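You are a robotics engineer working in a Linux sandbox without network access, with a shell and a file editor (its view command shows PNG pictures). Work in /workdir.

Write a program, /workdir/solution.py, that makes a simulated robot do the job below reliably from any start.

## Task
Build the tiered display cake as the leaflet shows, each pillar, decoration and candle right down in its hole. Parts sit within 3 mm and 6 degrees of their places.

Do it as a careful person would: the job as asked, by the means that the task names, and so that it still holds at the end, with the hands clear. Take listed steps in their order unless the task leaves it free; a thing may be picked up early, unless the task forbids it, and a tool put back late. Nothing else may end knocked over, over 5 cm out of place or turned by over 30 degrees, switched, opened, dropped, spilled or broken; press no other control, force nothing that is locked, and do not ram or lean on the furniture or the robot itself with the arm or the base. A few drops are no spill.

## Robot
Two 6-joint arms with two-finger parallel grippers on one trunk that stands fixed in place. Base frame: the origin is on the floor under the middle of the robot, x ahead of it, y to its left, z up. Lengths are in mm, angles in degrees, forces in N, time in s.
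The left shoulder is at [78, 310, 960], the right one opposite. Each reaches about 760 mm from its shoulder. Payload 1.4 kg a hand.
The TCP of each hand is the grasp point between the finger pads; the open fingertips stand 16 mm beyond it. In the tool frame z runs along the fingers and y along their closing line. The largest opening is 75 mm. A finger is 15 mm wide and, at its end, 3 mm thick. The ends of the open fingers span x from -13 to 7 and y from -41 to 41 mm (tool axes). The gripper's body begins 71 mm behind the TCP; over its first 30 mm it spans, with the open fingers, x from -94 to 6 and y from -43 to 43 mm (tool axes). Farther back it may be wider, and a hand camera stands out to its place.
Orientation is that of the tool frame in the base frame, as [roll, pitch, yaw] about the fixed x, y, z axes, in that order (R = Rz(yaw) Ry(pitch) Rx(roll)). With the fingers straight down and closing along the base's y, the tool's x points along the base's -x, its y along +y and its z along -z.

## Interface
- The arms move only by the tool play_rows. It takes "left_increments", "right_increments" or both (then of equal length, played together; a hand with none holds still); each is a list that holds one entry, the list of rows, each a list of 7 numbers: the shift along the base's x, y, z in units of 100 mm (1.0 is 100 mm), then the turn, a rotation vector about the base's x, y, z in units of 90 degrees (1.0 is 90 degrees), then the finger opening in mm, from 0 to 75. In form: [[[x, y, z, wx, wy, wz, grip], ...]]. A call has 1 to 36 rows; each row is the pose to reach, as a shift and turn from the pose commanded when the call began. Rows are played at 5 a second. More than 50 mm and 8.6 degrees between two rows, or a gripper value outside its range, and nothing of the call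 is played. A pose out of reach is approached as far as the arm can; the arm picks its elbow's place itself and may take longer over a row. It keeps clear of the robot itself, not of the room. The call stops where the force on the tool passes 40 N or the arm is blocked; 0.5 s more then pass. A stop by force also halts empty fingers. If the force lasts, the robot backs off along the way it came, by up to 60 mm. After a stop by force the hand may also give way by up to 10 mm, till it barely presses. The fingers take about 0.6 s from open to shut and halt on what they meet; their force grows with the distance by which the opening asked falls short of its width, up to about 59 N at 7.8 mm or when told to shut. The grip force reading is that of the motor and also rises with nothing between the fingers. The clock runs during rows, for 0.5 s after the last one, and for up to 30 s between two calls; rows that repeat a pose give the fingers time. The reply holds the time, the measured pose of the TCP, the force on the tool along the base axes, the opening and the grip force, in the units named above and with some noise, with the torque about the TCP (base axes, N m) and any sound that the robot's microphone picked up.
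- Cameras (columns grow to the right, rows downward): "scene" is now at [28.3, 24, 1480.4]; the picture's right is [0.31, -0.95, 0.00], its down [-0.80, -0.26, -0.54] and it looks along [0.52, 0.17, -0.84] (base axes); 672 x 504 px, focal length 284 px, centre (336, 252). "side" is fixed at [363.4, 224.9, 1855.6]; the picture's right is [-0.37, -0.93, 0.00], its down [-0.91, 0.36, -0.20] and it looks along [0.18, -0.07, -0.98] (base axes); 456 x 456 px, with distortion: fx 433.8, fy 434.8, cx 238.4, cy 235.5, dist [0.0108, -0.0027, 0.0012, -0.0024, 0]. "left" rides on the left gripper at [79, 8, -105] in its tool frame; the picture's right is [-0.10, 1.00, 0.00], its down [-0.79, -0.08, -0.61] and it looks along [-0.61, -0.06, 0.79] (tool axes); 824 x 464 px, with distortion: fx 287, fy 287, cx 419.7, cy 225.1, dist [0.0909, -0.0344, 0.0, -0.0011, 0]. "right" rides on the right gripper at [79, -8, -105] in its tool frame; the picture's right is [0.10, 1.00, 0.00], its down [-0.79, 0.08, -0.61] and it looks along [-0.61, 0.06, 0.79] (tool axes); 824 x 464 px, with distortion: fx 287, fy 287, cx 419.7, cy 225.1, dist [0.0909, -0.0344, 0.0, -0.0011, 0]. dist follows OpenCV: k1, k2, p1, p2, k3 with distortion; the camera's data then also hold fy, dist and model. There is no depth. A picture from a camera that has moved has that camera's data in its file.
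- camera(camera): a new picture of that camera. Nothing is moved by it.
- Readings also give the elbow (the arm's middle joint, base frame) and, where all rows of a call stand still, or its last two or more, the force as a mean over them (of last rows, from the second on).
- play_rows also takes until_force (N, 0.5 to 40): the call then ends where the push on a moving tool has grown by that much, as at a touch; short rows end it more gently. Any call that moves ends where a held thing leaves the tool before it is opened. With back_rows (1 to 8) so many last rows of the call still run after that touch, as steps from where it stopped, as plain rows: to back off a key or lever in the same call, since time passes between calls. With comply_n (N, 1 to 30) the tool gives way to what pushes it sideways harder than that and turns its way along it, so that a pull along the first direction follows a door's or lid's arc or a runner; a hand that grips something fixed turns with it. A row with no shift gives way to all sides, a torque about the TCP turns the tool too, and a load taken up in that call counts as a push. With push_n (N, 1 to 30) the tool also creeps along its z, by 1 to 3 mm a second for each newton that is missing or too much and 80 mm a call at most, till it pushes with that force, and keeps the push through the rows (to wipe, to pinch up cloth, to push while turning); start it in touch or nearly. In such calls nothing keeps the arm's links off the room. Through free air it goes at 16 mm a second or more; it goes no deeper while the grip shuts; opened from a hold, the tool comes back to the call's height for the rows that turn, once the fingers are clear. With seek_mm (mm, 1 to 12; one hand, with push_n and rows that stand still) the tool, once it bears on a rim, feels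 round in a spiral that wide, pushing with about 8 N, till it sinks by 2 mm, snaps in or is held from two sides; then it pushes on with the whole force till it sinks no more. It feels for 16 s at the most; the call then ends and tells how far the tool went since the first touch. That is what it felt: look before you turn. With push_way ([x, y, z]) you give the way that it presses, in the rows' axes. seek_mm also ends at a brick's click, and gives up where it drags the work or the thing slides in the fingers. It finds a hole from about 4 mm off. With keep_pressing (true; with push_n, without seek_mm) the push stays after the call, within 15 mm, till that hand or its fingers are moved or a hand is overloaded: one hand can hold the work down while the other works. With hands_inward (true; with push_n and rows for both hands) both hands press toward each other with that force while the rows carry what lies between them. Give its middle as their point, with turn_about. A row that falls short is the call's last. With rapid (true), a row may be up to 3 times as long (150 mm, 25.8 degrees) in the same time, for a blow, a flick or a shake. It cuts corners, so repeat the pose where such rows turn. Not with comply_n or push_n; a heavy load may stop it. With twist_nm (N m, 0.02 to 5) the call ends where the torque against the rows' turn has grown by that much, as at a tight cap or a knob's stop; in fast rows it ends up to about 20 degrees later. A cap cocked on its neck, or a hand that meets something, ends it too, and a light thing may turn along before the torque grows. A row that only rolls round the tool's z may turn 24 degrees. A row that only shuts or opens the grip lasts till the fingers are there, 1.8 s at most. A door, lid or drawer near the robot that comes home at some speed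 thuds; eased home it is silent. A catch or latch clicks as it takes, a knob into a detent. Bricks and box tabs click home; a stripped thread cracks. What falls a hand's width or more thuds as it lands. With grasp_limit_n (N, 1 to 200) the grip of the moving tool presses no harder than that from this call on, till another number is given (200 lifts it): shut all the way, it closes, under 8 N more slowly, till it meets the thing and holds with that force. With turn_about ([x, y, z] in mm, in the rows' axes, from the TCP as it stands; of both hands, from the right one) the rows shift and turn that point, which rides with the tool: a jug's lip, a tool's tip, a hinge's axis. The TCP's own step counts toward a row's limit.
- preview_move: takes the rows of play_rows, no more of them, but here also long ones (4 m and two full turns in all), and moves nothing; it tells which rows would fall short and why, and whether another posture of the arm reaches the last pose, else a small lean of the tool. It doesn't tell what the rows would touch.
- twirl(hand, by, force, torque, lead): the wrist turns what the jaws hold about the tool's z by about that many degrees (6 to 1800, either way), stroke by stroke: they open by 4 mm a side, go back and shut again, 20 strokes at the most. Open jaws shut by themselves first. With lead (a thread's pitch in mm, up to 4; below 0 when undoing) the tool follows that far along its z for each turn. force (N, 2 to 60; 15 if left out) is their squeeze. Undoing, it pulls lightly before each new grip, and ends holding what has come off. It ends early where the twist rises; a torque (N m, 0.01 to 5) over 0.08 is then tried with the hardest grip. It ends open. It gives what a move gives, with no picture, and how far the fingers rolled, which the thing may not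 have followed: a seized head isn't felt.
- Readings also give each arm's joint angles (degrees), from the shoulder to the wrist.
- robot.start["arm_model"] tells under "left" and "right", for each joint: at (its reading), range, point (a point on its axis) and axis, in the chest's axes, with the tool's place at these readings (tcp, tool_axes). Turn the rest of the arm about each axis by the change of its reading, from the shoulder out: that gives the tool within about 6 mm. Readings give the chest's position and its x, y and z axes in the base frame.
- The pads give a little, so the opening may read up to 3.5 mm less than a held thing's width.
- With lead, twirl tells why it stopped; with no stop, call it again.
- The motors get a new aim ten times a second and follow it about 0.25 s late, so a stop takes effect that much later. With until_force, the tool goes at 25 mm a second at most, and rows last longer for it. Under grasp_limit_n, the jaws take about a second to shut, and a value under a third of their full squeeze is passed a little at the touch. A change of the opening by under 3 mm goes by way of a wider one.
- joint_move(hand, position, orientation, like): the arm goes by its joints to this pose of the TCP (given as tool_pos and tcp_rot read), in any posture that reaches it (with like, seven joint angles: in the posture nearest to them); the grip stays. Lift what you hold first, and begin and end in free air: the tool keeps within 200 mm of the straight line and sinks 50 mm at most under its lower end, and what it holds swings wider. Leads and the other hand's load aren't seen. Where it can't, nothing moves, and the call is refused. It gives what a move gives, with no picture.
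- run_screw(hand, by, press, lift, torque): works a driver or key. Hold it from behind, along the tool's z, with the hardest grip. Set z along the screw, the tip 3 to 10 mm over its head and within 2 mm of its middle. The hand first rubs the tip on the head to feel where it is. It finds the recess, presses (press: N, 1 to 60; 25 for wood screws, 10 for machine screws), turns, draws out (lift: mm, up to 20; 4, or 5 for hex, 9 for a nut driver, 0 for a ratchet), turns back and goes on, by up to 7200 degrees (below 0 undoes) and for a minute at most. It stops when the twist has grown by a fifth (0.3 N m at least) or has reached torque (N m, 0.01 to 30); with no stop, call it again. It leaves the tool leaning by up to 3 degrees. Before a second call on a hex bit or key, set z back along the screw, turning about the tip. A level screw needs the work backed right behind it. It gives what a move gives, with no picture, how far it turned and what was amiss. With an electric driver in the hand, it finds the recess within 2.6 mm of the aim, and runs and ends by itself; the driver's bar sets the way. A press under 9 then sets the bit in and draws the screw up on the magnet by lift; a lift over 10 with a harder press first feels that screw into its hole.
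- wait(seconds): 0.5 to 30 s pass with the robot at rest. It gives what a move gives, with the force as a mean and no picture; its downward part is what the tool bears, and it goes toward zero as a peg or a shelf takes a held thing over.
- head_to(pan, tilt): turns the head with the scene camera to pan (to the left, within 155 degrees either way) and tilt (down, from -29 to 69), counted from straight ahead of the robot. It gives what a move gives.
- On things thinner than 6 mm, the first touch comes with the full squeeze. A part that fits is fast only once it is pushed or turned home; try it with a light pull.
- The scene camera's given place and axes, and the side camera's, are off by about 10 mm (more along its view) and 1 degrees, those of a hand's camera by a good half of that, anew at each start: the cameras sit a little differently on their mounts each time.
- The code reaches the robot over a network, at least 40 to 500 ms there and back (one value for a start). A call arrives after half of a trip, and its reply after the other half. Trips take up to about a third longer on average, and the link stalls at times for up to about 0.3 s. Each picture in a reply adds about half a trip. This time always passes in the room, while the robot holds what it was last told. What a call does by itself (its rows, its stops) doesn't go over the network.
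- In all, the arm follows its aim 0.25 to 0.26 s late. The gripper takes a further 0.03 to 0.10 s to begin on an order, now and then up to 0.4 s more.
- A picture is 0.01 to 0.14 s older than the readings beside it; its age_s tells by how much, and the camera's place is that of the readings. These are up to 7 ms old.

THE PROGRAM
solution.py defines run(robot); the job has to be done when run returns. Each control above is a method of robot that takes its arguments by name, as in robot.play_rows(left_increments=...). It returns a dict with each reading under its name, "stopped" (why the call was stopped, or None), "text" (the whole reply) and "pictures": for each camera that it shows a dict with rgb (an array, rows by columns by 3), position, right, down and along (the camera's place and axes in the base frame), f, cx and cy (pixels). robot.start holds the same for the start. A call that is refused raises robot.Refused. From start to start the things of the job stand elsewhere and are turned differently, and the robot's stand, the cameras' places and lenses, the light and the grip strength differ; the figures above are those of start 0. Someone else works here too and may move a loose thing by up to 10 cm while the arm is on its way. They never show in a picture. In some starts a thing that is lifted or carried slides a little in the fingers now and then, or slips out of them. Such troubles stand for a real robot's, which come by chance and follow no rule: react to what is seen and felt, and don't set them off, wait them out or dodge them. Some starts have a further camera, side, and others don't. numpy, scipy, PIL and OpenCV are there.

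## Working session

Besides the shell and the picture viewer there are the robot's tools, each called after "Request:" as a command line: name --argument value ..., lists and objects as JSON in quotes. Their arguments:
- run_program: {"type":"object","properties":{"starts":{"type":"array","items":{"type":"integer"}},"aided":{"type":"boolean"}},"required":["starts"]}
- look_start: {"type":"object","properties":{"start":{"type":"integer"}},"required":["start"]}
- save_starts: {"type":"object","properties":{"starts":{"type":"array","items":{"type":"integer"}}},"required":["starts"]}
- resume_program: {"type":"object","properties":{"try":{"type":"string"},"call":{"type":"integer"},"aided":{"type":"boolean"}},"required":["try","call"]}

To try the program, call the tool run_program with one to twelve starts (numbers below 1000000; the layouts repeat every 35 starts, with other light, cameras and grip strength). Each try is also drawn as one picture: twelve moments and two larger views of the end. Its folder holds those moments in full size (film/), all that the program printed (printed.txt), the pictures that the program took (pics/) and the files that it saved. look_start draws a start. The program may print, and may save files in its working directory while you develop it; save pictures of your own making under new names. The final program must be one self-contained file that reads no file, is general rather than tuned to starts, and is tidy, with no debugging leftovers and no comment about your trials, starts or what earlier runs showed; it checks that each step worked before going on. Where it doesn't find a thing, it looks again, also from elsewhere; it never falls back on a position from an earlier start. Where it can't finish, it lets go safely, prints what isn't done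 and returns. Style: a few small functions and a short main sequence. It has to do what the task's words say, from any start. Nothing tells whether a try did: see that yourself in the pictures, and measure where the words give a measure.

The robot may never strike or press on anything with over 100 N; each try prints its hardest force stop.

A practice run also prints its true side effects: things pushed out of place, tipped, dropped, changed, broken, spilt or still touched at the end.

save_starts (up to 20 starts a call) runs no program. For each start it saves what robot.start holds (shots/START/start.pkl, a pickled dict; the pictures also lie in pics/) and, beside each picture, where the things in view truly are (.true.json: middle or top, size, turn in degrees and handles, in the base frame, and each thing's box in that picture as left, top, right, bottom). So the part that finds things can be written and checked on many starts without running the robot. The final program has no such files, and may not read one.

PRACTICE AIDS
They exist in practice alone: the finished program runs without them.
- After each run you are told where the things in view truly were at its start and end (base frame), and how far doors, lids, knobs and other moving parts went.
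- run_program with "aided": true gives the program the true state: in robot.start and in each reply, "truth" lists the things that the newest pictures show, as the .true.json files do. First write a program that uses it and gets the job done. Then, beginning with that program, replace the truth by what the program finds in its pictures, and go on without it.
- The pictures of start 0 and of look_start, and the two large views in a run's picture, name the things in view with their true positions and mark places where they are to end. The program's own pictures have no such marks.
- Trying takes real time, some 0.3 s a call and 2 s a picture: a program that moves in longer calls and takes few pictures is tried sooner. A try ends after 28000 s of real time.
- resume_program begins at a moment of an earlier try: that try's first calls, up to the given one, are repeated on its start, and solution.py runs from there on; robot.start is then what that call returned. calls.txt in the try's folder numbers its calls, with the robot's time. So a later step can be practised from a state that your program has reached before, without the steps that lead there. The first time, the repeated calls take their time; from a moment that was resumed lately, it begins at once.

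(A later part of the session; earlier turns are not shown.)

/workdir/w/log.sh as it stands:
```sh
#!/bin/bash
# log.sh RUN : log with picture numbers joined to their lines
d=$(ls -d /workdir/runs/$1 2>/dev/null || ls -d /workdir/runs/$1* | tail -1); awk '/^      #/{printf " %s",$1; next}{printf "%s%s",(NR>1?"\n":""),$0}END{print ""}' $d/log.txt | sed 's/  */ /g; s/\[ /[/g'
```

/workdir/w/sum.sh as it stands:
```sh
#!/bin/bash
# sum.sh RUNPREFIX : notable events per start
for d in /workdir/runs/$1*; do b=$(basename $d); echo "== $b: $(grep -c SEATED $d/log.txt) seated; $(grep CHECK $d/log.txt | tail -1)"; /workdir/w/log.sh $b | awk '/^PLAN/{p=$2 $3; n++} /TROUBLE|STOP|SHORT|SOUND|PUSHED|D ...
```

```bash
cd /workdir; cat src/g_world.py src/h_plan.py src/i_pick.py
```

```text
# ---------------------------------------------------------------- the scene

GOOD_SHARE, FAIR_SHARE = 0.45, 0.35


class World:
    """The two arms and all that is known to stand on the table."""

    def __init__(self, robot):
        self.robot = robot
        self.left, self.right = self.arms = Arm(robot, 'left'), Arm(robot, 'right')
        self.things = []

    def other(self, arm):
        return self.right if arm is self.left else self.left

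    def standing(self, but=()):
        """All things that no hand holds."""
        return [member for thing in self.things if not thing.parent for member in thing.family() if member not in but]

    def screens(self, seen):
        """All that may hide these things."""
        hands = [entry for arm in self.arms for entry in moved(hand_solids(arm.gap), arm.frame)]
        held = [thing for arm in self.arms for thing in arm.children if thing not in seen]
        return hands + model_of(held + self.standing(but=seen))


def own_model(thing):
    return model_of(thing.family(), thing.frame)


def find_on_table(world, shot, thing, centres, yaws=(0,)):
    """Searches the squares round these centres; tells whether the thing is there."""
    frames = [upright((x, y, TABLE_TOP + thing.kind.stand), yaw) for x, y in centres for yaw in yaws]
    found = search(shot, own_model(thing), frames, spread((8, 8, 2), 0.5, 8), world.screens(thing.family()))
    if thing.kind.period == 90:
        found = fit_turn(shot, own_model(thing), found.frame, spread(3, 1, 4), world.screens(thing.family()), 45)
    LOG('find', thing.kind.name, origin(found.frame), yaw_of(found.frame), found.share, found.count)
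    if found.share < 0.5:
        return False
    thing.put(upright((*origin(found.frame)[:2], TABLE_TOP + thing.kind.stand), yaw_of(found.frame)), None)
    return True


def agree(world, arm, shot, thing, slip, turn, leading=True):
    """Brings the thing, the arm and the arm's picture into agreement; tells whether they do agree.

    The thing stands level at a known height, which corrects the arm. Where it is on
    the table is taken from a leading arm, while a helping arm is itself corrected.
    """
    guess, model, screens = thing.frame, own_model(thing), world.screens(thing.family())
    free = spread((slip + 2, slip + 2, 0), 0, turn + 1) * leading
    own = spread((0.1, 0.1, slip / 2 + 2), slip / 6 + 1, 0.05) if leading else spread(slip, slip / 4, slip / 3)
    doubt = free + carried(own, arm.frame, guess)
    found = fit_widely(shot, model, guess, doubt, screens, 7 * slip)
    if turn > 5 and thing.kind.period == 90:
        found = fit_turn(shot, model, found.frame, doubt, screens, min(45, 2 * turn))
    LOG('  sight', arm.side, thing.kind.name, step_between(guess, found.frame), 'share %.2f' % found.share, found.count)
    if found.share < 0.6: SEEN(shot, moved(model, found.frame), screens, thing.kind.name, found.frame)
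    if found.share < GOOD_SHARE or found.count < 50:
        return False
    step = free @ np.linalg.solve(doubt, step_between(guess, found.frame))
    thing.put(nudged(guess, step), None)
    shot.frame = thing.frame @ inverse(found.frame) @ shot.frame
    arm.correct(shot.frame @ inverse(arm.camera))
    return True


def find_nearby(world, shot, thing):
    centres = origin(thing.frame)[:2] + box_corners((-80, 80), (-80, 80), [0])[:, :2]
    turns = range(-40, 41, 10) if thing.kind.period == 360 else (0,)
    return find_on_table(world, shot, thing, centres, np.add(turns, yaw_of(thing.frame)))


def sight(world, arm, thing, slip, turn):
    """A picture that agrees with a thing on the table."""
    shot = arm.look()
    if not agree(world, arm, shot, thing, slip, turn):
        raise Lost(thing)
    return shot


def find_again(world, arm, thing):
    """Looks for a thing round where it was, from several sides if need be."""
    last_seen = thing.frame
    for side in (0, 35, -35):
        travel(world, arm, lookout(arm, origin(last_seen), side))
        shot = arm.look()
        if agree(world, arm, shot, thing, 10, 25) or find_nearby(world, shot, thing) and agree(world, arm, shot, thing, 8, 25):
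            return
        thing.put(last_seen, None)
    raise Trouble(f'the {thing.kind.name} was not found again')


def adjust(world, shots, things, doubts, reaches=(7, 5, 3.5, 2.5, 2)):
    """Corrects arms and things all at once, each within its doubt, till the things fit all the arms' pictures.

    Tells for each arm and thing which points of the visible outline lie on edges.
    """
    prior = block_diag(*map(np.linalg.inv, doubts.values()))
    gone = np.zeros(len(prior))
    for reach in reaches:
        evidence, rows = {}, []
        for (arm, shot), thing in product(shots.items(), things):
            shot.frame, members = arm.frame @ arm.camera, thing.family(but=things)
            seen = evidence[arm, thing] = Evidence(shot, model_of(members), world.screens(members), reach)
            signs = [(body in thing.lineage()) - (body is arm) for body in doubts]
            rows.append(np.hstack([sign * seen.jacobian(body.frame) for sign, body in zip(signs, doubts)]))
        step = robust_step(evidence.values(), np.vstack(rows), prior, -gone, reach)
        gone += step
        for body, nudge in zip(doubts, step.reshape(-1, 6)):
            body.correct(nudged(body.frame, nudge))
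    for body, nudge in zip(doubts, gone.reshape(-1, 6)): LOG('    moved', getattr(body, 'side', None) or body.kind.name, nudge)
    LOG('  adjust', *['%s/%s %.2f(%d)' % (a.side[0], t.kind.name, e.matches().sum() / max(1, len(e.points)), len(e.points)) for (a, t), e in evidence.items()])
    for shot in shots.values(): SEEN(shot, model_of([m for t in things for m in t.family(but=things)]), world.screens([m for t in things for m in t.family()]), things[-1].kind.name, things[-1].frame)
    return {key: seen.matches() for key, seen in evidence.items()}


def refuted(matches, share=FAIR_SHARE):
    return len(matches) >= 20 and matches.mean() < share


def lookout(arm, place, side):
    """A pose from which the hand's camera sees a place from above and afar."""
    heading = bearing(place - arm.base) + side
    return via(arm, tool_pose(apply(upright((*place[:2], TABLE_TOP), heading), (-190, 0, 290)), heading, 25), 0, 0)


# ---------------------------------------------------------------- travelling

def pulled_in(arm, frame, by):
    return shifted(frame, -by * unit((origin(frame) - arm.base) * (1, 1, 0)))


def via(arm, frame, height, back):
    """A pose within reach, above this one and drawn back toward the shoulder."""
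    frame = pulled_in(arm, shifted(frame, UP * max(0, height - frame[2, 3])), back)
    for _ in range(30):
        if arm.joints(frame)[2] > 14:
            break
        frame = pulled_in(arm, frame, 5)
    return arm.frame_at(arm.joints(frame))


def joint_path(arm, start, goal):
    first, last = arm.joints(start), arm.joints(goal)
    count = len(straight_path(start, goal)) + 1
    return [arm.frame_at(joints) for joints in np.linspace(first, last, count + 1)[1:]]


def travel(world, arm, goal, margin=18.0):
    """Takes the hand to a pose on the lowest way that is clear."""
    solids, start = solids_of(world.standing()) + world.other(arm).solids() + [TRUNK], arm.frame
    ends = clearance(arm.clouds([start, goal]), solids)
    best, low = None, min(start[2, 3], goal[2, 3])
    for rise, back in sorted(product(range(0, 330, 30), (0, 60, 130)), key=sum):
        first, second = via(arm, start, low + rise, back), via(arm, goal, low + rise, back)
        path = straight_path(start, first) + joint_path(arm, first, second) + straight_path(second, goal)
        path = [arm.frame_at(arm.joints(frame)) for frame in path]
        away = np.array([[length(origin(frame) - origin(end)) for end in (start, goal)] for frame in path])
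        spare = (clearance(arm.clouds(path), solids) - np.minimum((ends - 3 + away / 12).min(1), margin)).min()
        if best is None or spare > best[0]:
            best = spare, path
        if spare >= 0:
            break
    LOG('  travel', arm.side, origin(goal), 'rise', rise, back, 'spare %.1f' % best[0], ends, len(best[1]))
    if best[0] < -10 or not arm.follow(best[1]):
        raise Trouble(f'the {arm.side} hand found no free way')


def resting_pose(arm):
    sign = np.sign(arm.base[1])
    return tool_pose(arm.base + (170, sign * 230, 90), sign * 50, 25)


def rest(world, arm):
    if length(origin(arm.frame) - origin(resting_pose(arm))) > 40:
        travel(world, arm, resting_pose(arm))


def calibrate(arm):
    """Finds the hand's camera on its mount, with the fingers against the bare wall."""
    stated, best = arm.camera, 0.0
    for lean, height in ((70, 140), (85, 200), (45, 100)):
        arm.move(tool_pose(arm.base + (430, np.sign(arm.base[1]) * 120, height), 0, lean))
        camera, share = camera_on_tool(arm.picture(), stated, 75)
        LOG('calib', arm.side, share, step_between(stated, camera))
        if share > best:
            arm.camera, best = camera, share
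        if best > 0.85:
            return


def table_edge(shot, cake):
    """How far ahead of the robot the table begins, in front of the cake."""
    ahead, across = cake[0] - np.arange(130.0, 340), cake[1] + np.arange(-250.0, 200, 5)
    colours = shot.colours(shot.project(box_corners(ahead, across, [TABLE_TOP])).reshape(len(ahead), -1, 2))
    return ahead[2 + abs(colours[4:] - colours[:-4]).sum(-1).clip(0, 30).mean(1).argmax()]


def survey(world, things):
    """Finds the things with the head's camera, from several sides if need be."""
    table = list(product((440, 600, 760), range(-320, 700, 160)))
    for pan, tilt in ((15, 52), (35, 48), (-8, 50), (15, 40)):
        world.robot.head_to(pan=pan, tilt=tilt)
        picture = world.robot.camera(camera='scene')['pictures']['scene']
        shot = Shot(picture, camera_pose(picture))
        for thing in things:
            yaws = range(-30, 31, 10) if thing.kind.period == 360 else (0,)
            if thing not in world.things and find_on_table(world, shot, thing, table, yaws):
                world.things.append(thing)
        if all(thing in world.things for thing in things):
            return shot
    raise Trouble('not found: ' + ', '.join(thing.kind.name for thing in things if thing not in world.things))


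# ---------------------------------------------------------------- choosing a grasp

LEANS = np.arange(10, 76, 5)
HEADINGS = np.arange(0, 360, 7.5)
HOVER = 5.0         # how far a peg's tip stands over its hole while it is lined up


@dataclass
class Plan:
    arm: Arm
    part: Thing
    grasp: np.ndarray       # the tool in the part's frame
    parent: Thing
    seat: np.ndarray        # the part in its new parent's frame
    room: float
    score: float

    def __post_init__(self):
        self.source = self.part.parent, self.part.local


def grasp_on(kind, heading, lean):
    return tool_pose(kind.grip * UP, heading, lean) @ pose(-np.array(kind.pinch))


def wide_open(kind):
    return min(75, kind.width + 20)


def just_open(kind):
    return min(75, kind.width + 7)


def room_table(world, arm, part, frame, gap, lifts):
    """The hand's clearance, and how easy its posture is, for each lean and heading on a part at this pose."""
    solids = solids_of(world.standing(but=part.family())) + [TRUNK]
    room, ease = np.full((2, len(LEANS), len(HEADINGS)), -99.0)
    for row, lean in enumerate(LEANS):
        tools = [frame @ grasp_on(part.kind, heading, lean) for heading in HEADINGS]
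        fine = [column for column, tool in enumerate(tools)
                if arm.reaches(shifted(tool, lifts[-1] * UP)) and arm.reaches(tool)]
        if fine:
            room[row, fine] = np.min([clearance(arm.clouds([shifted(tools[column], lift * UP) for column in fine], gap), solids)
                                      for lift in lifts], 0)
            for column in fine:
                joints, slack = arm.solve(tools[column])
                ease[row, column] = min(slack, 30) / 8 - abs(joints[4]) / 50 - abs(lean - 42) / 25
    return room, ease


def allowed_turns(part, parent):
    """Which headings on the part go with which headings on its place."""
    if not part.kind.period:
        return np.ones((len(HEADINGS),) * 2, bool)
    pairs = (HEADINGS[:, None] - HEADINGS) % max(part.kind.period, 180) == 0
    return pairs & (abs(wrapped(HEADINGS, 180)) < 16)[:, None] if part.kind is HEART else pairs


def best_plan(world, arms, parts, parent, place):
    """The arm, part and grasp with the most room, both at the part and at its place."""
    kind, plans = parts[0].kind, []
    for arm in arms:
        lifts = (min(8, kind.peg / 2), kind.peg + HOVER + 3)
        there, ease_there = room_table(world, arm, parts[0], parent.frame @ pose(place), just_open(kind), lifts)
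        for part in parts:
            here, ease_here = room_table(world, arm, part, part.frame, wide_open(kind), (4, part.sunk + 8))
            room = np.where(allowed_turns(part, parent), np.minimum(here[:, :, None], there[:, None, :]), -99)
            score = (3 * room.clip(max=6) + room.clip(max=14)
                     + (here.clip(max=14)[:, :, None] + there.clip(max=14)[:, None, :]) / 4
                     + ease_here[:, :, None] + ease_there[:, None, :])
            lean, first, second = np.unravel_index(score.argmax(), score.shape)
            plans.append(Plan(arm, part, grasp_on(kind, HEADINGS[first], LEANS[lean]), parent,
                              upright(place, HEADINGS[second] - HEADINGS[first]), room[lean, first, second], score.max()))
            plans[-1].note = (LEANS[lean], wrapped(HEADINGS[first]), wrapped(HEADINGS[second]), here[lean, first], there[lean, second])
    return max(plans, key=lambda plan: plan.score)


def working_place(world, cake):
    """Where the cake is within easy reach, wholly on the table and clear of the racks."""
    x = max(world.table_edge + 130, 455)
    places = [np.array([x, y, cake.frame[2, 3]]) for y in cake.frame[1, 3] + np.arange(-120, 121, 10)]
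    rim, others = circle(36) * 118 - 60 * UP, solids_of(world.standing(but=cake.family()))

    def worth(place):
        way = [pose(spot) for spot in np.linspace(origin(cake.frame), place, 6)[1:]]
        room = clearance(clouds(way, rim), others, 50, floor=0)
        return min(room.min(), 15) * 5 + room[-1] - abs(place[1] - 190) / 8
    return max(places, key=worth)



# ---------------------------------------------------------------- picking up

ARM_DOUBT = spread(2, 0.7, 0.7)


def in_its_place(part):
    return spread(0.6, 0.2 if part.kind.stand else 1.5, 0.7)


def in_the_hand(arm, part, slide=1.0):
    """How a held part may have slid and swung between the pads."""
    axes = np.kron(np.eye(2), arm.frame[:3, :3])
    doubt = np.diag(np.array([2 * slide, 0.5, 2 * slide, 0.8, 3 * slide, 0.8]) ** 2)
    return carried(axes @ doubt @ axes.T, arm.frame @ pose(part.kind.pinch), part.frame)


def locate(world, arm, part, slip, turn):
    """Sights what a part stands in, and then the part itself."""
    shot = sight(world, arm, part.root, slip, turn)
    if part.parent:
        adjust(world, {arm: shot}, [part.root, part], {arm: ARM_DOUBT, part: in_its_place(part)}, (5, 3.5, 2.5, 2))


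def stands_as_planned(world, plan):
    """Looks at the part from well above; tells whether it stands where the plan has it."""
    arm, part, before = plan.arm, plan.part, plan.part.frame
    rest(world, world.other(arm))
    tool = part.frame @ plan.grasp
    travel(world, arm, via(arm, tool, tool[2, 3] + 110, 70))
    sight(world, arm, part.root, 11, 6)
    return length(origin(part.frame) - origin(before)) < 12


def find_in_hand(world, arm, shot, part):
    """Finds a held part anew, in case it has slid between the fingers."""
    screens = world.screens([part])
    fits = [fit(shot, part.kind.model, part.frame, in_the_hand(arm, part, slide), screens, search)
            for slide, search in ((1, 0), (3, 30))]
    found = max(fits, key=lambda each: each.share - 0.1 * (each is not fits[0]))
    LOG('  in hand', step_between(part.frame, found.frame), [(round(float(f.share), 2), f.count) for f in fits])
    if found.share > FAIR_SHARE and found.count > 25:
        part.correct(found.frame)


def holds(arm, kind):
    return -5 < arm.gap - kind.width < 4


def check_hold(arm, part):
    if arm.gap < min(3.0, part.kind.width / 2):
        raise Lost(part)


def grasp(world, arm, part, hold):
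    """Closes the hand on a part, with the tool at this pose in the part's frame."""
    kind = part.kind
    above = kind.top - kind.grip + 22

    def tool(lift):
        return arm.tipped(shifted(part.frame @ hold, lift * UP), apply(part.frame, kind.grip * UP) + lift * UP)

    arm.grip(wide_open(kind))
    travel(world, arm, tool(above + 10))
    locate(world, arm, part, 7, 3)
    arm.follow(straight_path(arm.frame, tool(above), 8) + straight_path(tool(above), tool(4), 10))
    locate(world, arm, part, 3, 1)
    arm.settle(tool(0), within=1.2)
    LOG(' grasp miss', step_between(part.frame @ hold, arm.frame))
    before = arm.frame
    arm.grip(0, grasp_limit_n=kind.squeeze)
    LOG(' gripped', kind.name, arm.gap, step_between(before, arm.frame), arm.reply[arm.side + '_finger_force'])
    if not holds(arm, kind):
        let_go(arm, kind)
        raise Trouble(f'the fingers missed the {kind.name}')


def let_go(arm, kind):
    arm.grip(max(just_open(kind), arm.gap + 6))
    arm.move(via(arm, arm.frame, arm.frame[2, 3] + kind.top - kind.grip + 22, 0), pace=8)


def pick(world, plan):
    arm, part = plan.arm, plan.part
    rest(world, world.other(arm))
    grasp(world, arm, part, plan.grasp)
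    rise = part.sunk + 15
    part.put(part.frame, arm)
    part.local = shifted(part.local, (0, -apply(part.local, part.kind.grip * UP)[1], 0))
    top = arm.tipped(shifted(arm.frame, rise * UP), origin(part.frame) + rise * UP)
    arm.move(top, pace=6)
    LOG(' lifted', arm.gap, step_between(top, arm.frame), np.array(arm.reply[arm.side + '_contact_force']))
    check_hold(arm, part)
    find_in_hand(world, arm, arm.look(), part)
```

```bash
cd /workdir; cat src/j_place.py src/k_shift.py src/z_main.py w/dev.py; cat w/build.sh w/resume.sh w/cases.py w/show.py
```

```text
# ---------------------------------------------------------------- putting in place

def seat_of(plan, lift=0.0):
    return shifted(plan.parent.frame @ plan.seat, lift * UP)


def tool_for(plan, lift):
    """The tool's pose with the held part this far over its seat."""
    seat = seat_of(plan, lift)
    return plan.arm.tipped(seat @ inverse(plan.part.local), apply(seat, plan.part.kind.bottom * UP))


def tip_offset(plan):
    """Where the part's lower end is, counted from where it belongs."""
    tip = plan.part.kind.bottom * UP
    return apply(plan.part.frame, tip) - apply(seat_of(plan), tip)


def side_view(world, plan):
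    """A pose from which the other hand's camera sees the part over its place, across the first one's view."""
    arm, helper, kind = plan.arm, world.other(plan.arm), plan.part.kind
    tool, hovering = tool_for(plan, kind.peg + HOVER), seat_of(plan, kind.peg + HOVER)
    target = apply(hovering, kind.bottom * UP)
    frames = []
    for turn, down, far, skew in product(range(-45, 46, 15), (10, 22, 35), (220, 280, 350, 430), (0, -20, 20)):
        heading = bearing(target - helper.base) + turn
        frame = tool_pose(apply(upright(target, heading) @ pose(turn=(0, down, 0)), (-far, 0, 0)), heading + skew, 72 - down)
        frame = frame @ pose(-origin(helper.camera))
        if helper.reaches(frame, 15):
            frames.append(frame)
    if not frames:
        return None
    solids = solids_of(world.standing()) + arm.solids(tool) + arm.solids(shifted(tool, 60 * UP)) + [(inverse(hovering), kind.solids), TRUNK]
    room = clearance(helper.clouds(frames), solids, 40)
    marks = apply(hovering, [(x, y, z) for x, y, _ in 5 * circle(4) for z in np.linspace(kind.bottom, kind.top, 5)])
    screens, best = moved(hand_solids(arm.gap), tool) + model_of(world.standing()), (0, None)
    for frame in (frame for frame, spare in zip(frames, room) if spare > 30):
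        eye = origin(frame @ helper.camera)
        across = np.cross(unit(target - eye), unit(target - origin(tool @ arm.camera)))
        worth = length(across) * np.mean(~hidden(eye, marks, screens)) ** 2 / (length(target - eye) + 200)
        best = max(best, (worth, frame), key=lambda entry: round(entry[0], 8))
    LOG(' side view', len(frames), best[0] * 500)
    return best[1]


def align(world, plan, shots):
    """Roughly aligns the arms with the cake; drops the helper's picture if it does not agree."""
    arm, part, root = plan.arm, plan.part, plan.parent.root
    find_in_hand(world, arm, shots[arm], part)
    agreed = [each for each, shot in shots.items() if agree(world, each, shot, root, 10, 3, leading=each is arm)]
    if not agreed:
        raise Lost(root)
    if arm not in agreed:
        doubt = carried(spread(8, 2, 3), arm.frame, part.frame)
        found = fit_widely(shots[agreed[0]], part.kind.model, part.frame, doubt, world.screens([part]), 35)
        LOG('  held by helper', step_between(part.frame, found.frame), found.share, found.count)
        arm.correct(found.frame @ inverse(part.local))
    return {each: shot for each, shot in shots.items() if each is arm or each in agreed}


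def watch(world, plan, eyes, afresh=False):
    """Measures the held part and its place with these arms' cameras; tells how far its lower end is off."""
    arm, part, parent, root = plan.arm, plan.part, plan.parent, plan.parent.root
    check_hold(arm, part)
    shots = {each: each.look() for each in eyes}
    for rough in (afresh, True):
        if rough:
            shots = align(world, plan, shots)
        doubts = {each: ARM_DOUBT for each in shots} | {part: in_the_hand(arm, part)}
        if parent is not root:
            doubts[parent] = in_its_place(parent)
        matches = adjust(world, shots, [*dict.fromkeys([root, parent, part])], doubts)
        if not any(refuted(matches[each, part]) or refuted(np.r_[matches[each, root], matches[each, parent]], GOOD_SHARE)
                   for each in shots):
            break
        LOG('POOR')
    if refuted(np.concatenate([matches[each, part] for each in shots]), 0.25):
        raise Trouble(f'the {part.kind.name} is not to be seen in the hand')
    LOG(' tip', tip_offset(plan), 'tilt', step_between(seat_of(plan), part.frame)[3:])
    return tip_offset(plan)


def line_up(world, plan, eyes):
    """Brings the part's lower end right over its hole."""
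    arm, kind = plan.arm, plan.part.kind
    aim = (kind.peg + HOVER) * UP - arm.drift(apply(seat_of(plan), kind.bottom * UP)) * HOVER
    for _ in range(5):
        arm.settle(shifted(tool_for(plan, aim[2]), aim * (1, 1, 0)))
        miss = length((watch(world, plan, eyes) - aim) * (1, 1, 0.3))
        if miss < 1.2:
            return
    if miss > 3:
        raise Trouble(f'the {kind.name} could not be brought over its place')


def lowest_lift(world, plan):
    """How far over its seat the part is when the opening fingers are about to touch something."""
    lifts = np.arange(0.0, plan.part.kind.peg - 3)
    frames = [tool_for(plan, lift) for lift in lifts]
    cloud = clouds(frames, hand_points(just_open(plan.part.kind), plan.arm.side))
    clear = clearance(cloud, solids_of(world.standing())) > 1
    return lifts[clear.argmax()] if clear.any() else lifts[-1]


def insert(world, plan, eyes):
    """Lowers the part into its hole; tells whether it went in."""
    arm, peg = plan.arm, plan.part.kind.peg
    line_up(world, plan, eyes)
    arm.dip(HOVER + 10)
    off = watch(world, plan, eyes)
    if off[2] < peg - 3 and length(off[:2]) < 4:
        lift = lowest_lift(world, plan)
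        arm.move(tool_for(plan, lift), pace=5)
        arm.settle(tool_for(plan, lift), within=2, tries=1)
        off = watch(world, plan, eyes)
        if off[2] < min(lift + 4, peg - 3) and length(off[:2]) < 4:
            return True
    arm.move(tool_for(plan, peg + HOVER + 3), pace=6)
    return False


def check_seat(world, plan, eyes):
    """Makes sure that the part which was let go sits right down in its place."""
    part = plan.part
    doubts = {each: ARM_DOUBT for each in eyes} | {part: spread((1, 1, 3), 1.0 if part.kind.stand else 2.5, 2)}
    matches = adjust(world, {each: each.look() for each in eyes}, [part.root, part], doubts, (8, 5, 3.5, 2.5, 2))
    off, seen = step_between(seat_of(plan), part.frame), np.concatenate([matches[each, part] for each in eyes])
    LOG('SEATED', part.kind.name, seen.mean() if len(seen) else -1, len(seen), off)
    if refuted(seen) or off[2] > 2.5 or length(off[:2]) > 3 or length(off[3:5]) > 5:
        LOG('NOTE not seated')
    part.correct(seat_of(plan))


def place(world, plan):
    arm, part, helper = plan.arm, plan.part, world.other(plan.arm)
    kind = part.kind
    travel(world, arm, via(arm, tool_for(plan, kind.peg + 25), 0, 0))
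    view, eyes = side_view(world, plan), [arm]
    if view is not None:
        travel(world, helper, view)
        eyes.append(helper)
    watch(world, plan, eyes, afresh=True)
    arm.move(tool_for(plan, kind.peg + HOVER + 5), pace=8)
    if not any(insert(world, plan, eyes) for _ in range(3)):
        raise Trouble(f'the {kind.name} did not go into its place')
    part.put(seat_of(plan), plan.parent)
    let_go(arm, kind)
    check_seat(world, plan, eyes)


def empty_places(world, parent, kind):
    """The parent's places that still lack a part of this kind, the farthest first."""
    taken = [origin(child.local)[:2] for child in parent.children if child.kind is kind]
    empty = [spot for spot in parent.kind.places[kind] if all(length(at - spot[:2]) > 15 for at in taken)]
    return sorted(empty, key=lambda spot: -length(apply(parent.frame, spot) - world.left.base))


def back_off(world, arm):
    """Lifts a hand out of whatever it is close to."""
    if clearance(arm.clouds([arm.frame]), solids_of(world.standing()))[0] < 25:
        arm.move(via(arm, arm.frame, arm.frame[2, 3] + 50, 0), pace=8)


def recover(world, plan, trouble):
    arm = plan.arm
    LOG('TROUBLE', trouble)
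    CHECK(world, 'trouble')
    if isinstance(trouble, Lost) and trouble.thing.parent is arm:
        raise trouble
    back_off(world, arm)
    rest(world, world.other(arm))
    if isinstance(trouble, Lost):
        find_again(world, arm, trouble.thing.root)


def install(world, parent, kind, spot):
    """Takes a part of this kind to a place on the parent, trying again after a mishap."""
    plan = None
    for _ in range(5):
        try:
            if not plan or plan.part.parent is not plan.arm:
                parts = [thing for thing in world.standing() if thing.kind is kind and thing.root is not parent.root]
                plan = best_plan(world, world.arms, parts, parent, spot)
                LOG('PLAN', kind.name, plan.arm.side, np.array(plan.note), origin(plan.part.frame))
                if not stands_as_planned(world, plan):
                    plan = best_plan(world, world.arms, parts, parent, spot)
                    LOG('REPLAN', kind.name, plan.arm.side, np.array(plan.note), origin(plan.part.frame))
                if plan.room < -3:
                    break
                pick(world, plan)
            return place(world, plan)
        except Trouble as trouble:
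            recover(world, plan, trouble)
    raise Trouble(f'a {kind.name} could not be put in its place')


def fill(world, parent, kind):
    for spot in empty_places(world, parent, kind):
        install(world, parent, kind, spot)
        CHECK(world, kind.name)


# ---------------------------------------------------------------- shifting the cake

SLIDING = 3.0       # N


def draw_near(world, cake):
    """Draws the large tier within easy reach, by the bell in its middle."""
    arm, bell = world.left, cake.children[0]
    goal = working_place(world, cake)
    hold = inverse(bell.frame) @ pose(origin(bell.frame)) @ grasp_on(BELL, bearing(goal - arm.base), 40)
    rest(world, world.right)
    grasp(world, arm, bell, hold)
    for _ in range(3):
        way = (goal - origin(cake.frame)) * (1, 1, 0)
        if length(way) < 8:
            break
        start, path = arm.frame, straight_path(arm.frame, shifted(arm.frame, way), 6)
        arm.follow(path, SLIDING * unit(way) - UP)
        arm.move(arm.frame)
        cake.put(shifted(cake.frame, (origin(arm.frame) - origin(start)) * (1, 1, 0)), None)
        sight(world, arm, cake, 8, 4)
        LOG('DRAWN', origin(cake.frame), yaw_of(cake.frame), 'goal', goal)
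    let_go(arm, BELL)


def pushing_pose(cake, heading):
    """Both open fingertips touch the large tier's side."""
    return tool_pose(apply(upright(origin(cake.frame), heading), (-90, 0, -20)), heading, 58) @ pose((4.7, 0, -16))


def push_home(world, cake):
    """Pushes the finished cake back to where it stood."""
    arm = world.left
    rest(world, world.right)
    arm.grip(75)
    for _ in range(4):
        way = (origin(world.home) - origin(cake.frame)) * (1, 1, 0)
        if length(way) < 15:
            return
        heading = np.clip(bearing(way), -45, 45)
        ahead = upright((0, 0, 0), heading)[:3, 0]
        stroke = min(way @ ahead, 90)
        if stroke < 10:
            return
        travel(world, arm, shifted(pushing_pose(cake, heading), -35 * ahead))
        sight(world, arm, cake, 12, 5)
        start = pushing_pose(cake, heading)
        arm.move(shifted(start, -6 * ahead), pace=10)
        arm.follow(straight_path(arm.frame, shifted(start, stroke * ahead), 5), SLIDING * ahead)
        cake.correct(shifted(cake.frame, (origin(arm.frame) - origin(start)) @ ahead * ahead))
        arm.move(shifted(arm.frame, -35 * ahead), pace=10)
        sight(world, arm, cake, 12, 10)
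        LOG('PUSHED', origin(cake.frame), yaw_of(cake.frame), 'home', origin(world.home), yaw_of(world.home))


def prepare(world):
    for arm in world.arms:
        calibrate(arm)
        arm.follow(joint_path(arm, arm.frame, resting_pose(arm)))
    things = [Thing(LARGE_TIER), Thing(PINK_TIER), Thing(SMALL_TIER), full_rack(HIGH_RACK), full_rack(LOW_RACK)]
    world.table_edge = table_edge(survey(world, things), origin(things[0].frame))
    world.things = things
    find_again(world, world.left, things[0])
    world.home = things[0].frame


def build(world):
    if not world.things:
        prepare(world)
        CHECK(world, 'prepared')
    cake, pink, small = world.things[:3]
    if empty_places(world, cake, BELL):
        fill(world, cake, BELL)
        draw_near(world, cake)
        CHECK(world, 'drawn')
    fill(world, cake, PILLAR)
    fill(world, cake, ROSE)
    fill(world, cake, PINK_TIER)
    fill(world, pink, SMALL_TIER)
    fill(world, pink, HOLDER)
    for holder in [child for child in pink.children if child.kind is HOLDER]:
        fill(world, holder, CANDLE)
    fill(world, small, HEART)
    push_home(world, cake)
    for arm in world.arms:
        rest(world, arm)
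    CHECK(world, 'END')


def run(robot):
    world = START(robot)
    try:
        build(world)
    except Trouble as trouble:
        LOG('TROUBLE final', trouble)
        CHECK(world, 'gave up')
        print('Not done:', trouble)

import pickle, time, base64, os, traceback
_T0=time.time(); _C=[0]; _CLK=[0]
def LOG(*a):
    with np.printoptions(suppress=True,precision=1,linewidth=200,floatmode='fixed'): print(*[('%.2f'%x if isinstance(x,float) else x) for x in a],file=open('log.txt','a'))
_N=[0]
def SEEN(shot,model,screens,name,at):
    _N[0]+=1; pix=visible_outline(shot,model,screens)[1]
    pickle.dump(dict(name=name,rgb=cv2.imencode('.jpg',shot.rgb.astype(np.uint8)[...,::-1],[1,97])[1],frame=shot.frame,focal=shot.focal,centre=shot.centre,dist=shot.dist,pix=pix,frames=[at]),open('seen%04d.pkl'%_N[0],'wb')); LOG('      #%d'%_N[0])
class _Counted:
    def __init__(s,r): s.r=r; s.start=r.start; s.Refused=r.Refused
    def __getattr__(s,n):
        def f(**k):
            _C[0]+=1; out=getattr(s.r,n)(**k); _CLK[0]=out.get('time_s',_CLK[0])
            if out.get('stopped'): LOG('STOPPED',_C[0],out['stopped'])
            if n=='play_rows' and 'short by' in out['text']: LOG('SHORT',_C[0],[l for l in out['text'].splitlines() if 'short by' in l])
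            for l in out['text'].splitlines():
                if n!='preview_move' and any(w in l.lower() for w in ('sound','heard','thud','click')): LOG('SOUND',_C[0],l)
            if 0 and 'sound' in out and out['sound']: LOG('SOUND',_C[0],out['sound'])
            return out
        return f
_KINDS=lambda:{k.name:k for k in globals().values() if isinstance(k,Kind)}
def CHECK(world,name):
    every=[]
    for t in world.things+[c for a in world.arms for c in a.children]:
        every+=[m for m in t.family() if m not in every]
    ix=lambda p: None if p is None else p.side if isinstance(p,Arm) else every.index(p)
    st=dict(call=_C[0],things=[(t.kind.name,t.local,ix(t.parent)) for t in every],roots=[every.index(t) for t in world.things],
        arms=[{k:v for k,v in vars(a).items() if k not in('robot','children','root','reply')} for a in world.arms],
        rest={k:v for k,v in vars(world).items() if k not in('robot','left','right','arms','things')})
    pickle.dump(st,open('state%04d.pkl'%_C[0],'wb')); LOG('CHECK',name,'call',_C[0],'sim',_CLK[0],'real %.0f cpu %.0f'%(time.time()-_T0,time.process_time()))
RESUME=None
def START(robot):
    if not RESUME: return World(_Counted(robot))
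    st=pickle.loads(base64.b64decode(RESUME)); W=World.__new__(World); W.robot=_Counted(robot); _C[0]=st['call']; W.arms=[]
    for d in st['arms']:
        a=Arm.__new__(Arm); vars(a).update(d,robot=W.robot,children=[]); W.arms.append(a)
    W.left,W.right=W.arms=tuple(W.arms); K=_KINDS(); every=[Thing(K[n]) for n,_,_ in st['things']]
    for t,(n,l,p) in zip(every,st['things']):
        t.local=l; t.parent=None if p is None else getattr(W,p) if isinstance(p,str) else every[p]
        if t.parent: t.parent.children.append(t)
    W.things=[every[i] for i in st['roots']]; vars(W).update(st['rest']); return W
#!/bin/bash
# build.sh [extra file]: solution = sources + dev helpers + extra
cd /workdir; cat src/[a-y]_*.py w/dev.py ${1:-src/z_main.py} > solution.py; python3 -m pyflakes solution.py 2>/dev/null | head; python3 -c "import ast;ast.parse(open('/workdir/solution.py').read())"
#!/bin/bash
# resume.sh RUN CALL [extra]: build with that state
cd /workdir; w/build.sh $3; python3 - "$1" "$2" <<'PY'
import sys,glob,base64
f=sorted(glob.glob('/workdir/runs/%s*'%sys.argv[1]))[0]+'/state%04d.pkl'%int(sys.argv[2])
s=open('/workdir/solution.py').read().replace('RESUME=None','RESUME=%r'%base64.b64encode(open(f,'rb').read())); open('/workdir/solution.py','w').write(s)
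PY
"""test cases: pictures with a known world"""
from lib import *
import re
KINDS={k.name:k for k in list(globals().values()) if isinstance(k,Kind)}
def restore(path):
    st=pickle.load(open(path,'rb')); W=World.__new__(World); W.robot=None; W.arms=[]
    for d in st['arms']:
        a=Arm.__new__(Arm); vars(a).update(d,robot=None,children=[]); W.arms.append(a)
    W.left,W.right=W.arms=tuple(W.arms); every=[Thing(KINDS[n]) for n,_,_ in st['things']]
    for t,(n,l,p) in zip(every,st['things']):
        t.local=l; t.parent=None if p is None else getattr(W,p) if isinstance(p,str) else every[p]
        if t.parent: t.parent.children.append(t)
    W.things=[every[i] for i in st['roots']]; vars(W).update(st['rest']); return W
def cases(prefix):
    for d in sorted(glob.glob(f'/workdir/runs/{prefix}*')):
        L=open(d+'/log.txt').read().splitlines()
        for i,l in enumerate(L):
            if l.startswith('SEATED') and L[i+1].startswith('CHECK') and L[i-2].strip().startswith('#'):
                call=int(re.search(r'call (\d+)',L[i+1]).group(1)); adj=L[i-3]
                for k,m in enumerate(re.finditer(r'([lr])/large tier ([\d.]+)',adj)):
                    if float(m.group(2))>0.55:
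                        W=restore(d+'/state%04d.pkl'%call); n=int(L[i-2+k].strip()[1:])
                        yield os.path.basename(d),n,W,(W.left if m.group(1)=='l' else W.right),seen(os.path.basename(d),n),k==0
"""show.py run scale n1 n2 ... ; n suffixed with f = full frame, p = no overlay"""
from lib import *
r,sc=sys.argv[1],float(sys.argv[2]); ims=[]
for a in sys.argv[3:]:
    n=int(a.rstrip('fpw')); s=seen(r,n); full='f' in a or not len(s.pix); box=[0,0,*s.size] if full else None
    if not full:
        p=s.size-1-s.pix; m=45 if 'w' in a else 15; box=[*np.maximum(p.min(0)-m,0).astype(int),*np.minimum(p.max(0)+m,s.size).astype(int)]
    k=0.6 if full else min(sc,620/(box[2]-box[0]),520/(box[3]-box[1]))
    ims.append(draw(s,[] if 'p' in a else [s.pix[::2]],box,k,label=f'{n} {s.name}'))
sheet(ims,width=1500)
```

```bash
cd /workdir; w/sum.sh 026 16
```

```text
== 026_start10: 9 seated; CHECK gave up call 618 sim 1473.10 real 1773 cpu 144
 1 bellleft: DRAWN [454.5 142.4 822.0] -5.43 goal [455.0 143.5 822.0]
 10 pinktier: TROUBLE the pink tier did not go into its place
 10 pinktier: TROUBLE the pink tier did not go into its place
 10 pinktier: TROUBLE the pink tier did not go into its place
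 10 pinktier: TROUBLE the pink tier did not go into its place
 10 pinktier: TROUBLE the pink tier did not go into its place
 10 pinktier: TROUBLE final a pink tier could not be put in its place
== 026_start11: 20 seated; CHECK gave up call 806 sim 2068.10 real 2402 cpu 219
 1 bellleft: DRAWN [455.8 195.8 822.0] -13.40 goal [455.0 194.2 822.0]
 10 pinktier: TROUBLE the pink tier did not go into its place
 20 heartleft: TROUBLE final the left hand found no free way
== 026_start12: 12 seated; CHECK gave up call 627 sim 1793.20 real 1983 cpu 196
 1 bellleft: DRAWN [459.5 152.0 822.0] -1.21 goal [460.3 153.3 822.0]
 10 pinktier: TROUBLE the pink tier did not go into its place
 13 candleholder: TROUBLE the fingers missed the candle holder
 14 candleholder: TROUBLE the fingers missed the candle holder
 15 candleholder: TROUBLE the fingers missed the candle holder
 16 candleholder: TROUBLE the fingers missed the candle holder
 17 candleholder: TROUBLE the fingers missed the candle holder
 17 candleholder: TROUBLE final a candle holder could not be put in its place
== 026_start13: 20 seated; CHECK gave up call 917 sim 2656.10 real 2866 cpu 243
 1 bellleft: DRAWN [458.9 188.6 822.0] -13.99 goal [455.0 186.7 822.0]
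 10 pinktier: TROUBLE the pink tier did not go into its place
 10 pinktier: TROUBLE the pink tier did not go into its place
 10 pinktier: TROUBLE the pink tier did not go into its place
 20 heartleft: TROUBLE final the left hand found no free way
== 026_start14: 6 seated; CHECK gave up call 388 sim 1168.00 real 1271 cpu 107
 1 bellleft: DRAWN [468.6 132.8 822.0] -1.79 goal [467.3 133.2 822.0]
 7 roseleft: TROUBLE the rose could not be brought over its place
 7 roseleft: TROUBLE the rose could not be brought over its place
 7 roseleft: TROUBLE the rose could not be brought over its place
 7 roseleft: TROUBLE the rose could not be brought over its place
 7 roseleft: TROUBLE the rose could not be brought over its place
 7 roseleft: TROUBLE final a rose could not be put in its place
== 026_start16: 9 seated; CHECK gave up call 646 sim 1755.00 real 1993 cpu 164
 1 bellleft: TROUBLE the high rack is not where it was
 2 bellleft: DRAWN [514.9 186.9 822.0] -7.21 goal [516.3 187.3 822.0]
 11 pinktier: TROUBLE the pink tier did not go into its place
 11 pinktier: TROUBLE the pink tier did not go into its place
 11 pinktier: TROUBLE the pink tier did not go into its place
 11 pinktier: TROUBLE the pink tier did not go into its place
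 11 pinktier: TROUBLE the pink tier did not go into its place
 11 pinktier: TROUBLE final a pink tier could not be put in its place
== 026_start2: 11 seated; CHECK gave up call 473 sim 1210.30 real 1414 cpu 178
 1 bellleft: DRAWN [461.9 189.2 822.0] -4.81 goal [463.4 188.6 822.0]
 12 candleholder: TROUBLE the fingers missed the candle holder
 13 candleholder: TROUBLE the fingers missed the candle holder
 14 candleholder: TROUBLE the fingers missed the candle holder
 15 candleholder: TROUBLE the fingers missed the candle holder
 16 candleholder: TROUBLE the fingers missed the candle holder
 16 candleholder: TROUBLE final a candle holder could not be put in its place
== 026_start27: 20 seated; CHECK gave up call 721 sim 1895.80 real 2143 cpu 224
 1 bellleft: DRAWN [452.5 154.8 822.0] 6.29 goal [455.0 152.8 822.0]
 11 smalltier: TROUBLE the small tier is not where it was
 21 heartleft: SHORT 721 ["left hand out of reach, approached as far as the arm can: row 14 (row 14: the arm would meet the robot's body; short by 13.0 mm and 0.0 degrees
 21 heartleft: TROUBLE final the left hand found no free way
== 026_start3: 9 seated; CHECK gave up call 586 sim 1456.20 real 1749 cpu 144
 1 bellleft: DRAWN [463.1 221.3 822.0] 3.86 goal [461.4 221.9 822.0]
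 10 pinktier: TROUBLE the pink tier did not go into its place
 10 pinktier: TROUBLE the pink tier did not go into its place
 10 pinktier: TROUBLE the pink tier did not go into its place
 10 pinktier: TROUBLE the pink tier did not go into its place
 10 pinktier: TROUBLE the pink tier did not go into its place
 10 pinktier: TROUBLE final a pink tier could not be put in its place
== 026_start5: 17 seated; CHECK gave up call 863 sim 2371.10 real 2764 cpu 247
 1 bellleft: DRAWN [453.1 189.4 822.0] -0.67 goal [455.0 187.4 822.0]
 10 pinktier: TROUBLE the pink tier did not go into its place
 14 candleholder: TROUBLE the candle holder did not go into its place
 14 candleholder: TROUBLE the candle holder did not go into its place
 14 candleholder: TROUBLE the candle holder did not go into its place
 18 candleleft: SHORT 746 ['left hand out of reach, approached as far as the arm can: row 3 (row 3: the arm would meet the other arm; short by 5.0 mm and 1.0 degrees)']
 18 candleleft: SHORT 747 ['left hand out of reach, approached as far as the arm can: row 1 (row 1: the arm would meet the other arm; short by 16.0 mm and 3.0 degrees)']
 18 candleleft: SHORT 748 ['left hand out of reach, approached as far as the arm can: row 1 (row 1: the arm would meet the other arm; short by 24.0 mm and 4.0 degrees)']
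 18 candleleft: SHORT 749 ['left hand out of reach, approached as far as the arm can: row 1 (row 1: the arm would meet the other arm; short by 24.0 mm and 4.0 degrees)']
 18 candleleft: SHORT 752 ['left hand out of reach, approached as far as the arm can: row 1 (row 1: the arm would meet the other arm; short by 24.0 mm and 4.0 degrees)']
 18 candleleft: SHORT 753 ['left hand out of reach, approached as far as the arm can: row 1 (row 1: the arm would meet the other arm; short by 24.0 mm and 4.0 degrees)']
 18 candleleft: SHORT 754 ['left hand out of reach, approached as far as the arm can: row 6 (row 6: the arm would meet the other arm; short by 3.0 mm and 1.0 degrees)']
 18 candleleft: SHORT 757 ['left hand out of reach, approached as far as the arm can: row 1 (row 1: the arm would meet the other arm; short by 10.0 mm and 4.0 degrees)']
 18 candleleft: SHORT 758 ['left hand out of reach, approached as far as the arm can: row 1 (row 1: the arm would meet the other arm; short by 10.0 mm and 4.0 degrees)']
 18 candleleft: SHORT 759 ['left hand out of reach, approached as far as the arm can: row 1 (row 1: the arm would meet the other arm; short by 10.0 mm and 4.0 degrees)']
 18 candleleft: SHORT 762 ['left hand out of reach, approached as far as the arm can: row 1 (row 1: the arm would meet the other arm; short by 9.0 mm and 4.0 degrees)']
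== 026_start7: 20 seated; CHECK gave up call 709 sim 1766.00 real 2062 cpu 207
 1 bellleft: DRAWN [453.7 168.3 822.0] -1.26 goal [455.0 168.3 822.0]
 20 heartleft: TROUBLE final the left hand found no free way
== 026_start8: 20 seated; CHECK gave up call 789 sim 1996.60 real 2308 cpu 221
 1 bellleft: DRAWN [455.6 222.9 822.0] 0.59 goal [455.0 221.8 822.0]
 10 pinktier: TROUBLE the pink tier did not go into its place
 10 pinktier: TROUBLE the pink tier did not go into its place
 20 heartleft: TROUBLE final the left hand found no free way
```

```bash
cd /workdir; w/log.sh 026_start10 | awk '/PLAN pink/{p=1} p' | cut -c1-190 | grep -v "moved\|settle" | head -70
```

```text
PLAN pink tier left [40.0 22.5 22.5 30.0 30.0] [661.1 406.6 813.4]
 travel right [230.0 -530.0 1050.0] rise 0 0 spare 12.0 [30.0 30.0] 37
 travel left [587.0 393.8 946.1] rise 0 60 spare 2.3 [16.5 30.0] 20
 sight left pink tier [-1.9 -7.3 -4.7 0.4 -0.6 -1.9] share 0.98 275
 travel left [652.6 397.9 880.1] rise 0 0 spare 5.8 [30.0 23.8] 7
 sight left pink tier [0.5 2.4 0.1 -0.1 0.0 -0.2] share 0.96 250
 sight left pink tier [-0.6 3.4 0.5 -0.1 0.0 0.2] share 0.81 297
 grasp miss [0.6 -0.3 0.6 -0.1 -0.2 0.0]
 gripped pink tier 12.30 [0.1 0.0 0.3 0.0 0.0 0.0] 40.00
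 lifted 12.30 [-1.6 0.0 -5.4 -0.1 1.0 0.0] [1.9 0.3 -4.3]
 in hand [0.4 -0.0 0.7 -0.0 0.1 0.3] [(0.87, 240), (0.87, 240)]
 travel left [447.2 133.2 1003.2] rise 120 0 spare 7.2 [9.2 25.2] 21
 side view 211 0.65
 travel right [450.1 -15.1 960.0] rise 0 0 spare 10.3 [28.3 30.0] 36
 in hand [0.0 0.0 -0.2 -0.1 0.0 0.1] [(0.85, 242), (0.84, 242)]
 sight left large tier [0.0 0.0 0.0 0.0 0.0 0.0] share 0.00 0 #123
 sight right large tier [-0.2 1.4 0.5 -0.2 -0.0 0.4] share 0.76 1030
 held by helper [-0.3 0.5 -2.2 0.9 -1.3 0.0] 0.76 200
 adjust l/large tier 0.00(0) l/pink tier 0.83(242) r/large tier 0.76(1030) r/pink tier 0.77(197) #124 #125
 tip [-1.2 2.8 32.2] tilt [1.0 -0.7 -0.2]
 adjust l/large tier 0.00(0) l/pink tier 0.85(241) r/large tier 0.71(958) r/pink tier 0.61(199) #126 #127
 tip [-0.2 -1.0 15.5] tilt [0.0 0.4 0.1]
 adjust l/large tier 0.00(0) l/pink tier 0.85(241) r/large tier 0.71(1008) r/pink tier 0.64(198) #128 #129
 tip [0.6 -0.5 16.7] tilt [0.0 0.1 -0.0]
 adjust l/large tier 0.00(3) l/pink tier 0.82(241) r/large tier 0.68(857) r/pink tier 0.71(209) #130 #131
 tip [1.7 -1.3 8.8] tilt [0.6 0.9 0.0]
 adjust l/large tier 0.00(4) l/pink tier 0.86(241) r/large tier 0.72(870) r/pink tier 0.74(200) #132 #133
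 tip [7.1 -2.0 9.9] tilt [-0.7 -1.8 0.1]
 adjust l/large tier 0.00(0) l/pink tier 0.83(240) r/large tier 0.73(1007) r/pink tier 0.65(200) #134 #135
 tip [-0.8 0.2 17.0] tilt [0.2 0.3 0.3]
 adjust l/large tier 0.00(0) l/pink tier 0.85(240) r/large tier 0.74(1004) r/pink tier 0.60(196) #136 #137
 tip [1.0 -1.0 17.6] tilt [-0.1 0.0 0.1]
 adjust l/large tier 0.00(3) l/pink tier 0.82(240) r/large tier 0.72(840) r/pink tier 0.69(209) #138 #139
 tip [2.4 -1.1 8.4] tilt [0.7 0.8 0.0]
 adjust l/large tier 0.00(4) l/pink tier 0.84(240) r/large tier 0.73(859) r/pink tier 0.74(200) #140 #141
 tip [8.0 -2.8 10.0] tilt [-0.6 -2.1 -0.0]
 adjust l/large tier 0.00(0) l/pink tier 0.84(239) r/large tier 0.73(929) r/pink tier 0.70(201) #142 #143
 tip [-2.7 0.0 15.0] tilt [0.1 0.9 0.1]
 adjust l/large tier 0.00(0) l/pink tier 0.85(240) r/large tier 0.72(1012) r/pink tier 0.68(194) #144 #145
 tip [0.2 -1.1 17.9] tilt [-0.1 0.1 -0.0]
 adjust l/large tier 0.00(3) l/pink tier 0.86(240) r/large tier 0.63(843) r/pink tier 0.63(209) #146 #147
 tip [1.5 -1.4 8.7] tilt [0.4 0.8 0.1]
 adjust l/large tier 0.00(3) l/pink tier 0.85(240) r/large tier 0.69(860) r/pink tier 0.78(200) #148 #149
 tip [7.9 -2.9 9.9] tilt [-0.6 -1.7 0.1]
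TROUBLE the pink tier did not go into its place
CHECK trouble call 405 sim 967.90 real 1177 cpu 107
 travel right [230.0 -530.0 1050.0] rise 0 0 spare 12.0 [30.0 30.0] 36
 travel left [447.1 133.3 1003.5] rise 0 0 spare 7.2 [30.0 25.2] 4
 side view 210 0.65
 travel right [450.1 -15.1 960.0] rise 0 0 spare 12.0 [30.0 30.0] 36
 in hand [0.0 0.0 0.1 -0.0 0.0 0.2] [(0.87, 238), (0.87, 238)]
 sight left large tier [0.0 0.0 0.0 0.0 0.0 0.0] share 0.00 0 #150
 sight right large tier [0.7 4.7 1.1 0.4 -0.4 0.4] share 0.74 1037
 held by helper [-0.0 2.6 -0.5 -0.1 -0.3 0.0] 0.70 211
 adjust l/large tier 0.00(0) l/pink tier 0.84(238) r/large tier 0.74(1037) r/pink tier 0.67(210) #151 #152
 tip [-7.7 5.4 26.7] tilt [0.6 1.3 0.2]
 adjust l/large tier 0.00(0) l/pink tier 0.85(239) r/large tier 0.70(1015) r/pink tier 0.60(200) #153 #154
 tip [-0.8 -0.1 16.9] tilt [0.1 0.4 0.2]
 adjust l/large tier 0.00(0) l/pink tier 0.83(240) r/large tier 0.70(1027) r/pink tier 0.60(194) #155 #156
 tip [0.3 -0.9 17.5] tilt [-0.2 0.0 0.1]
 adjust l/large tier 0.00(3) l/pink tier 0.83(241) r/large tier 0.71(865) r/pink tier 0.62(210) #157 #158
 tip [0.4 -0.9 8.2] tilt [0.5 1.0 0.2]
 adjust l/large tier 0.00(5) l/pink tier 0.84(239) r/large tier 0.70(871) r/pink tier 0.61(198) #159 #160
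 tip [7.0 -3.5 9.5] tilt [-0.7 -1.5 0.1]
 adjust l/large tier 0.00(0) l/pink tier 0.83(239) r/large tier 0.71(947) r/pink tier 0.61(198) #161 #162
 tip [1.2 -0.4 15.7] tilt [0.2 0.0 0.1]
 adjust l/large tier 0.00(3) l/pink tier 0.83(239) r/large tier 0.64(849) r/pink tier 0.60(210) #163 #164
 tip [3.8 -1.9 8.5] tilt [0.5 0.6 0.2]
 adjust l/large tier 0.00(0) l/pink tier 0.83(239) r/large tier 0.72(913) r/pink tier 0.63(199) #165 #166
 tip [0.3 0.8 14.8] tilt [0.3 0.3 0.3]
```

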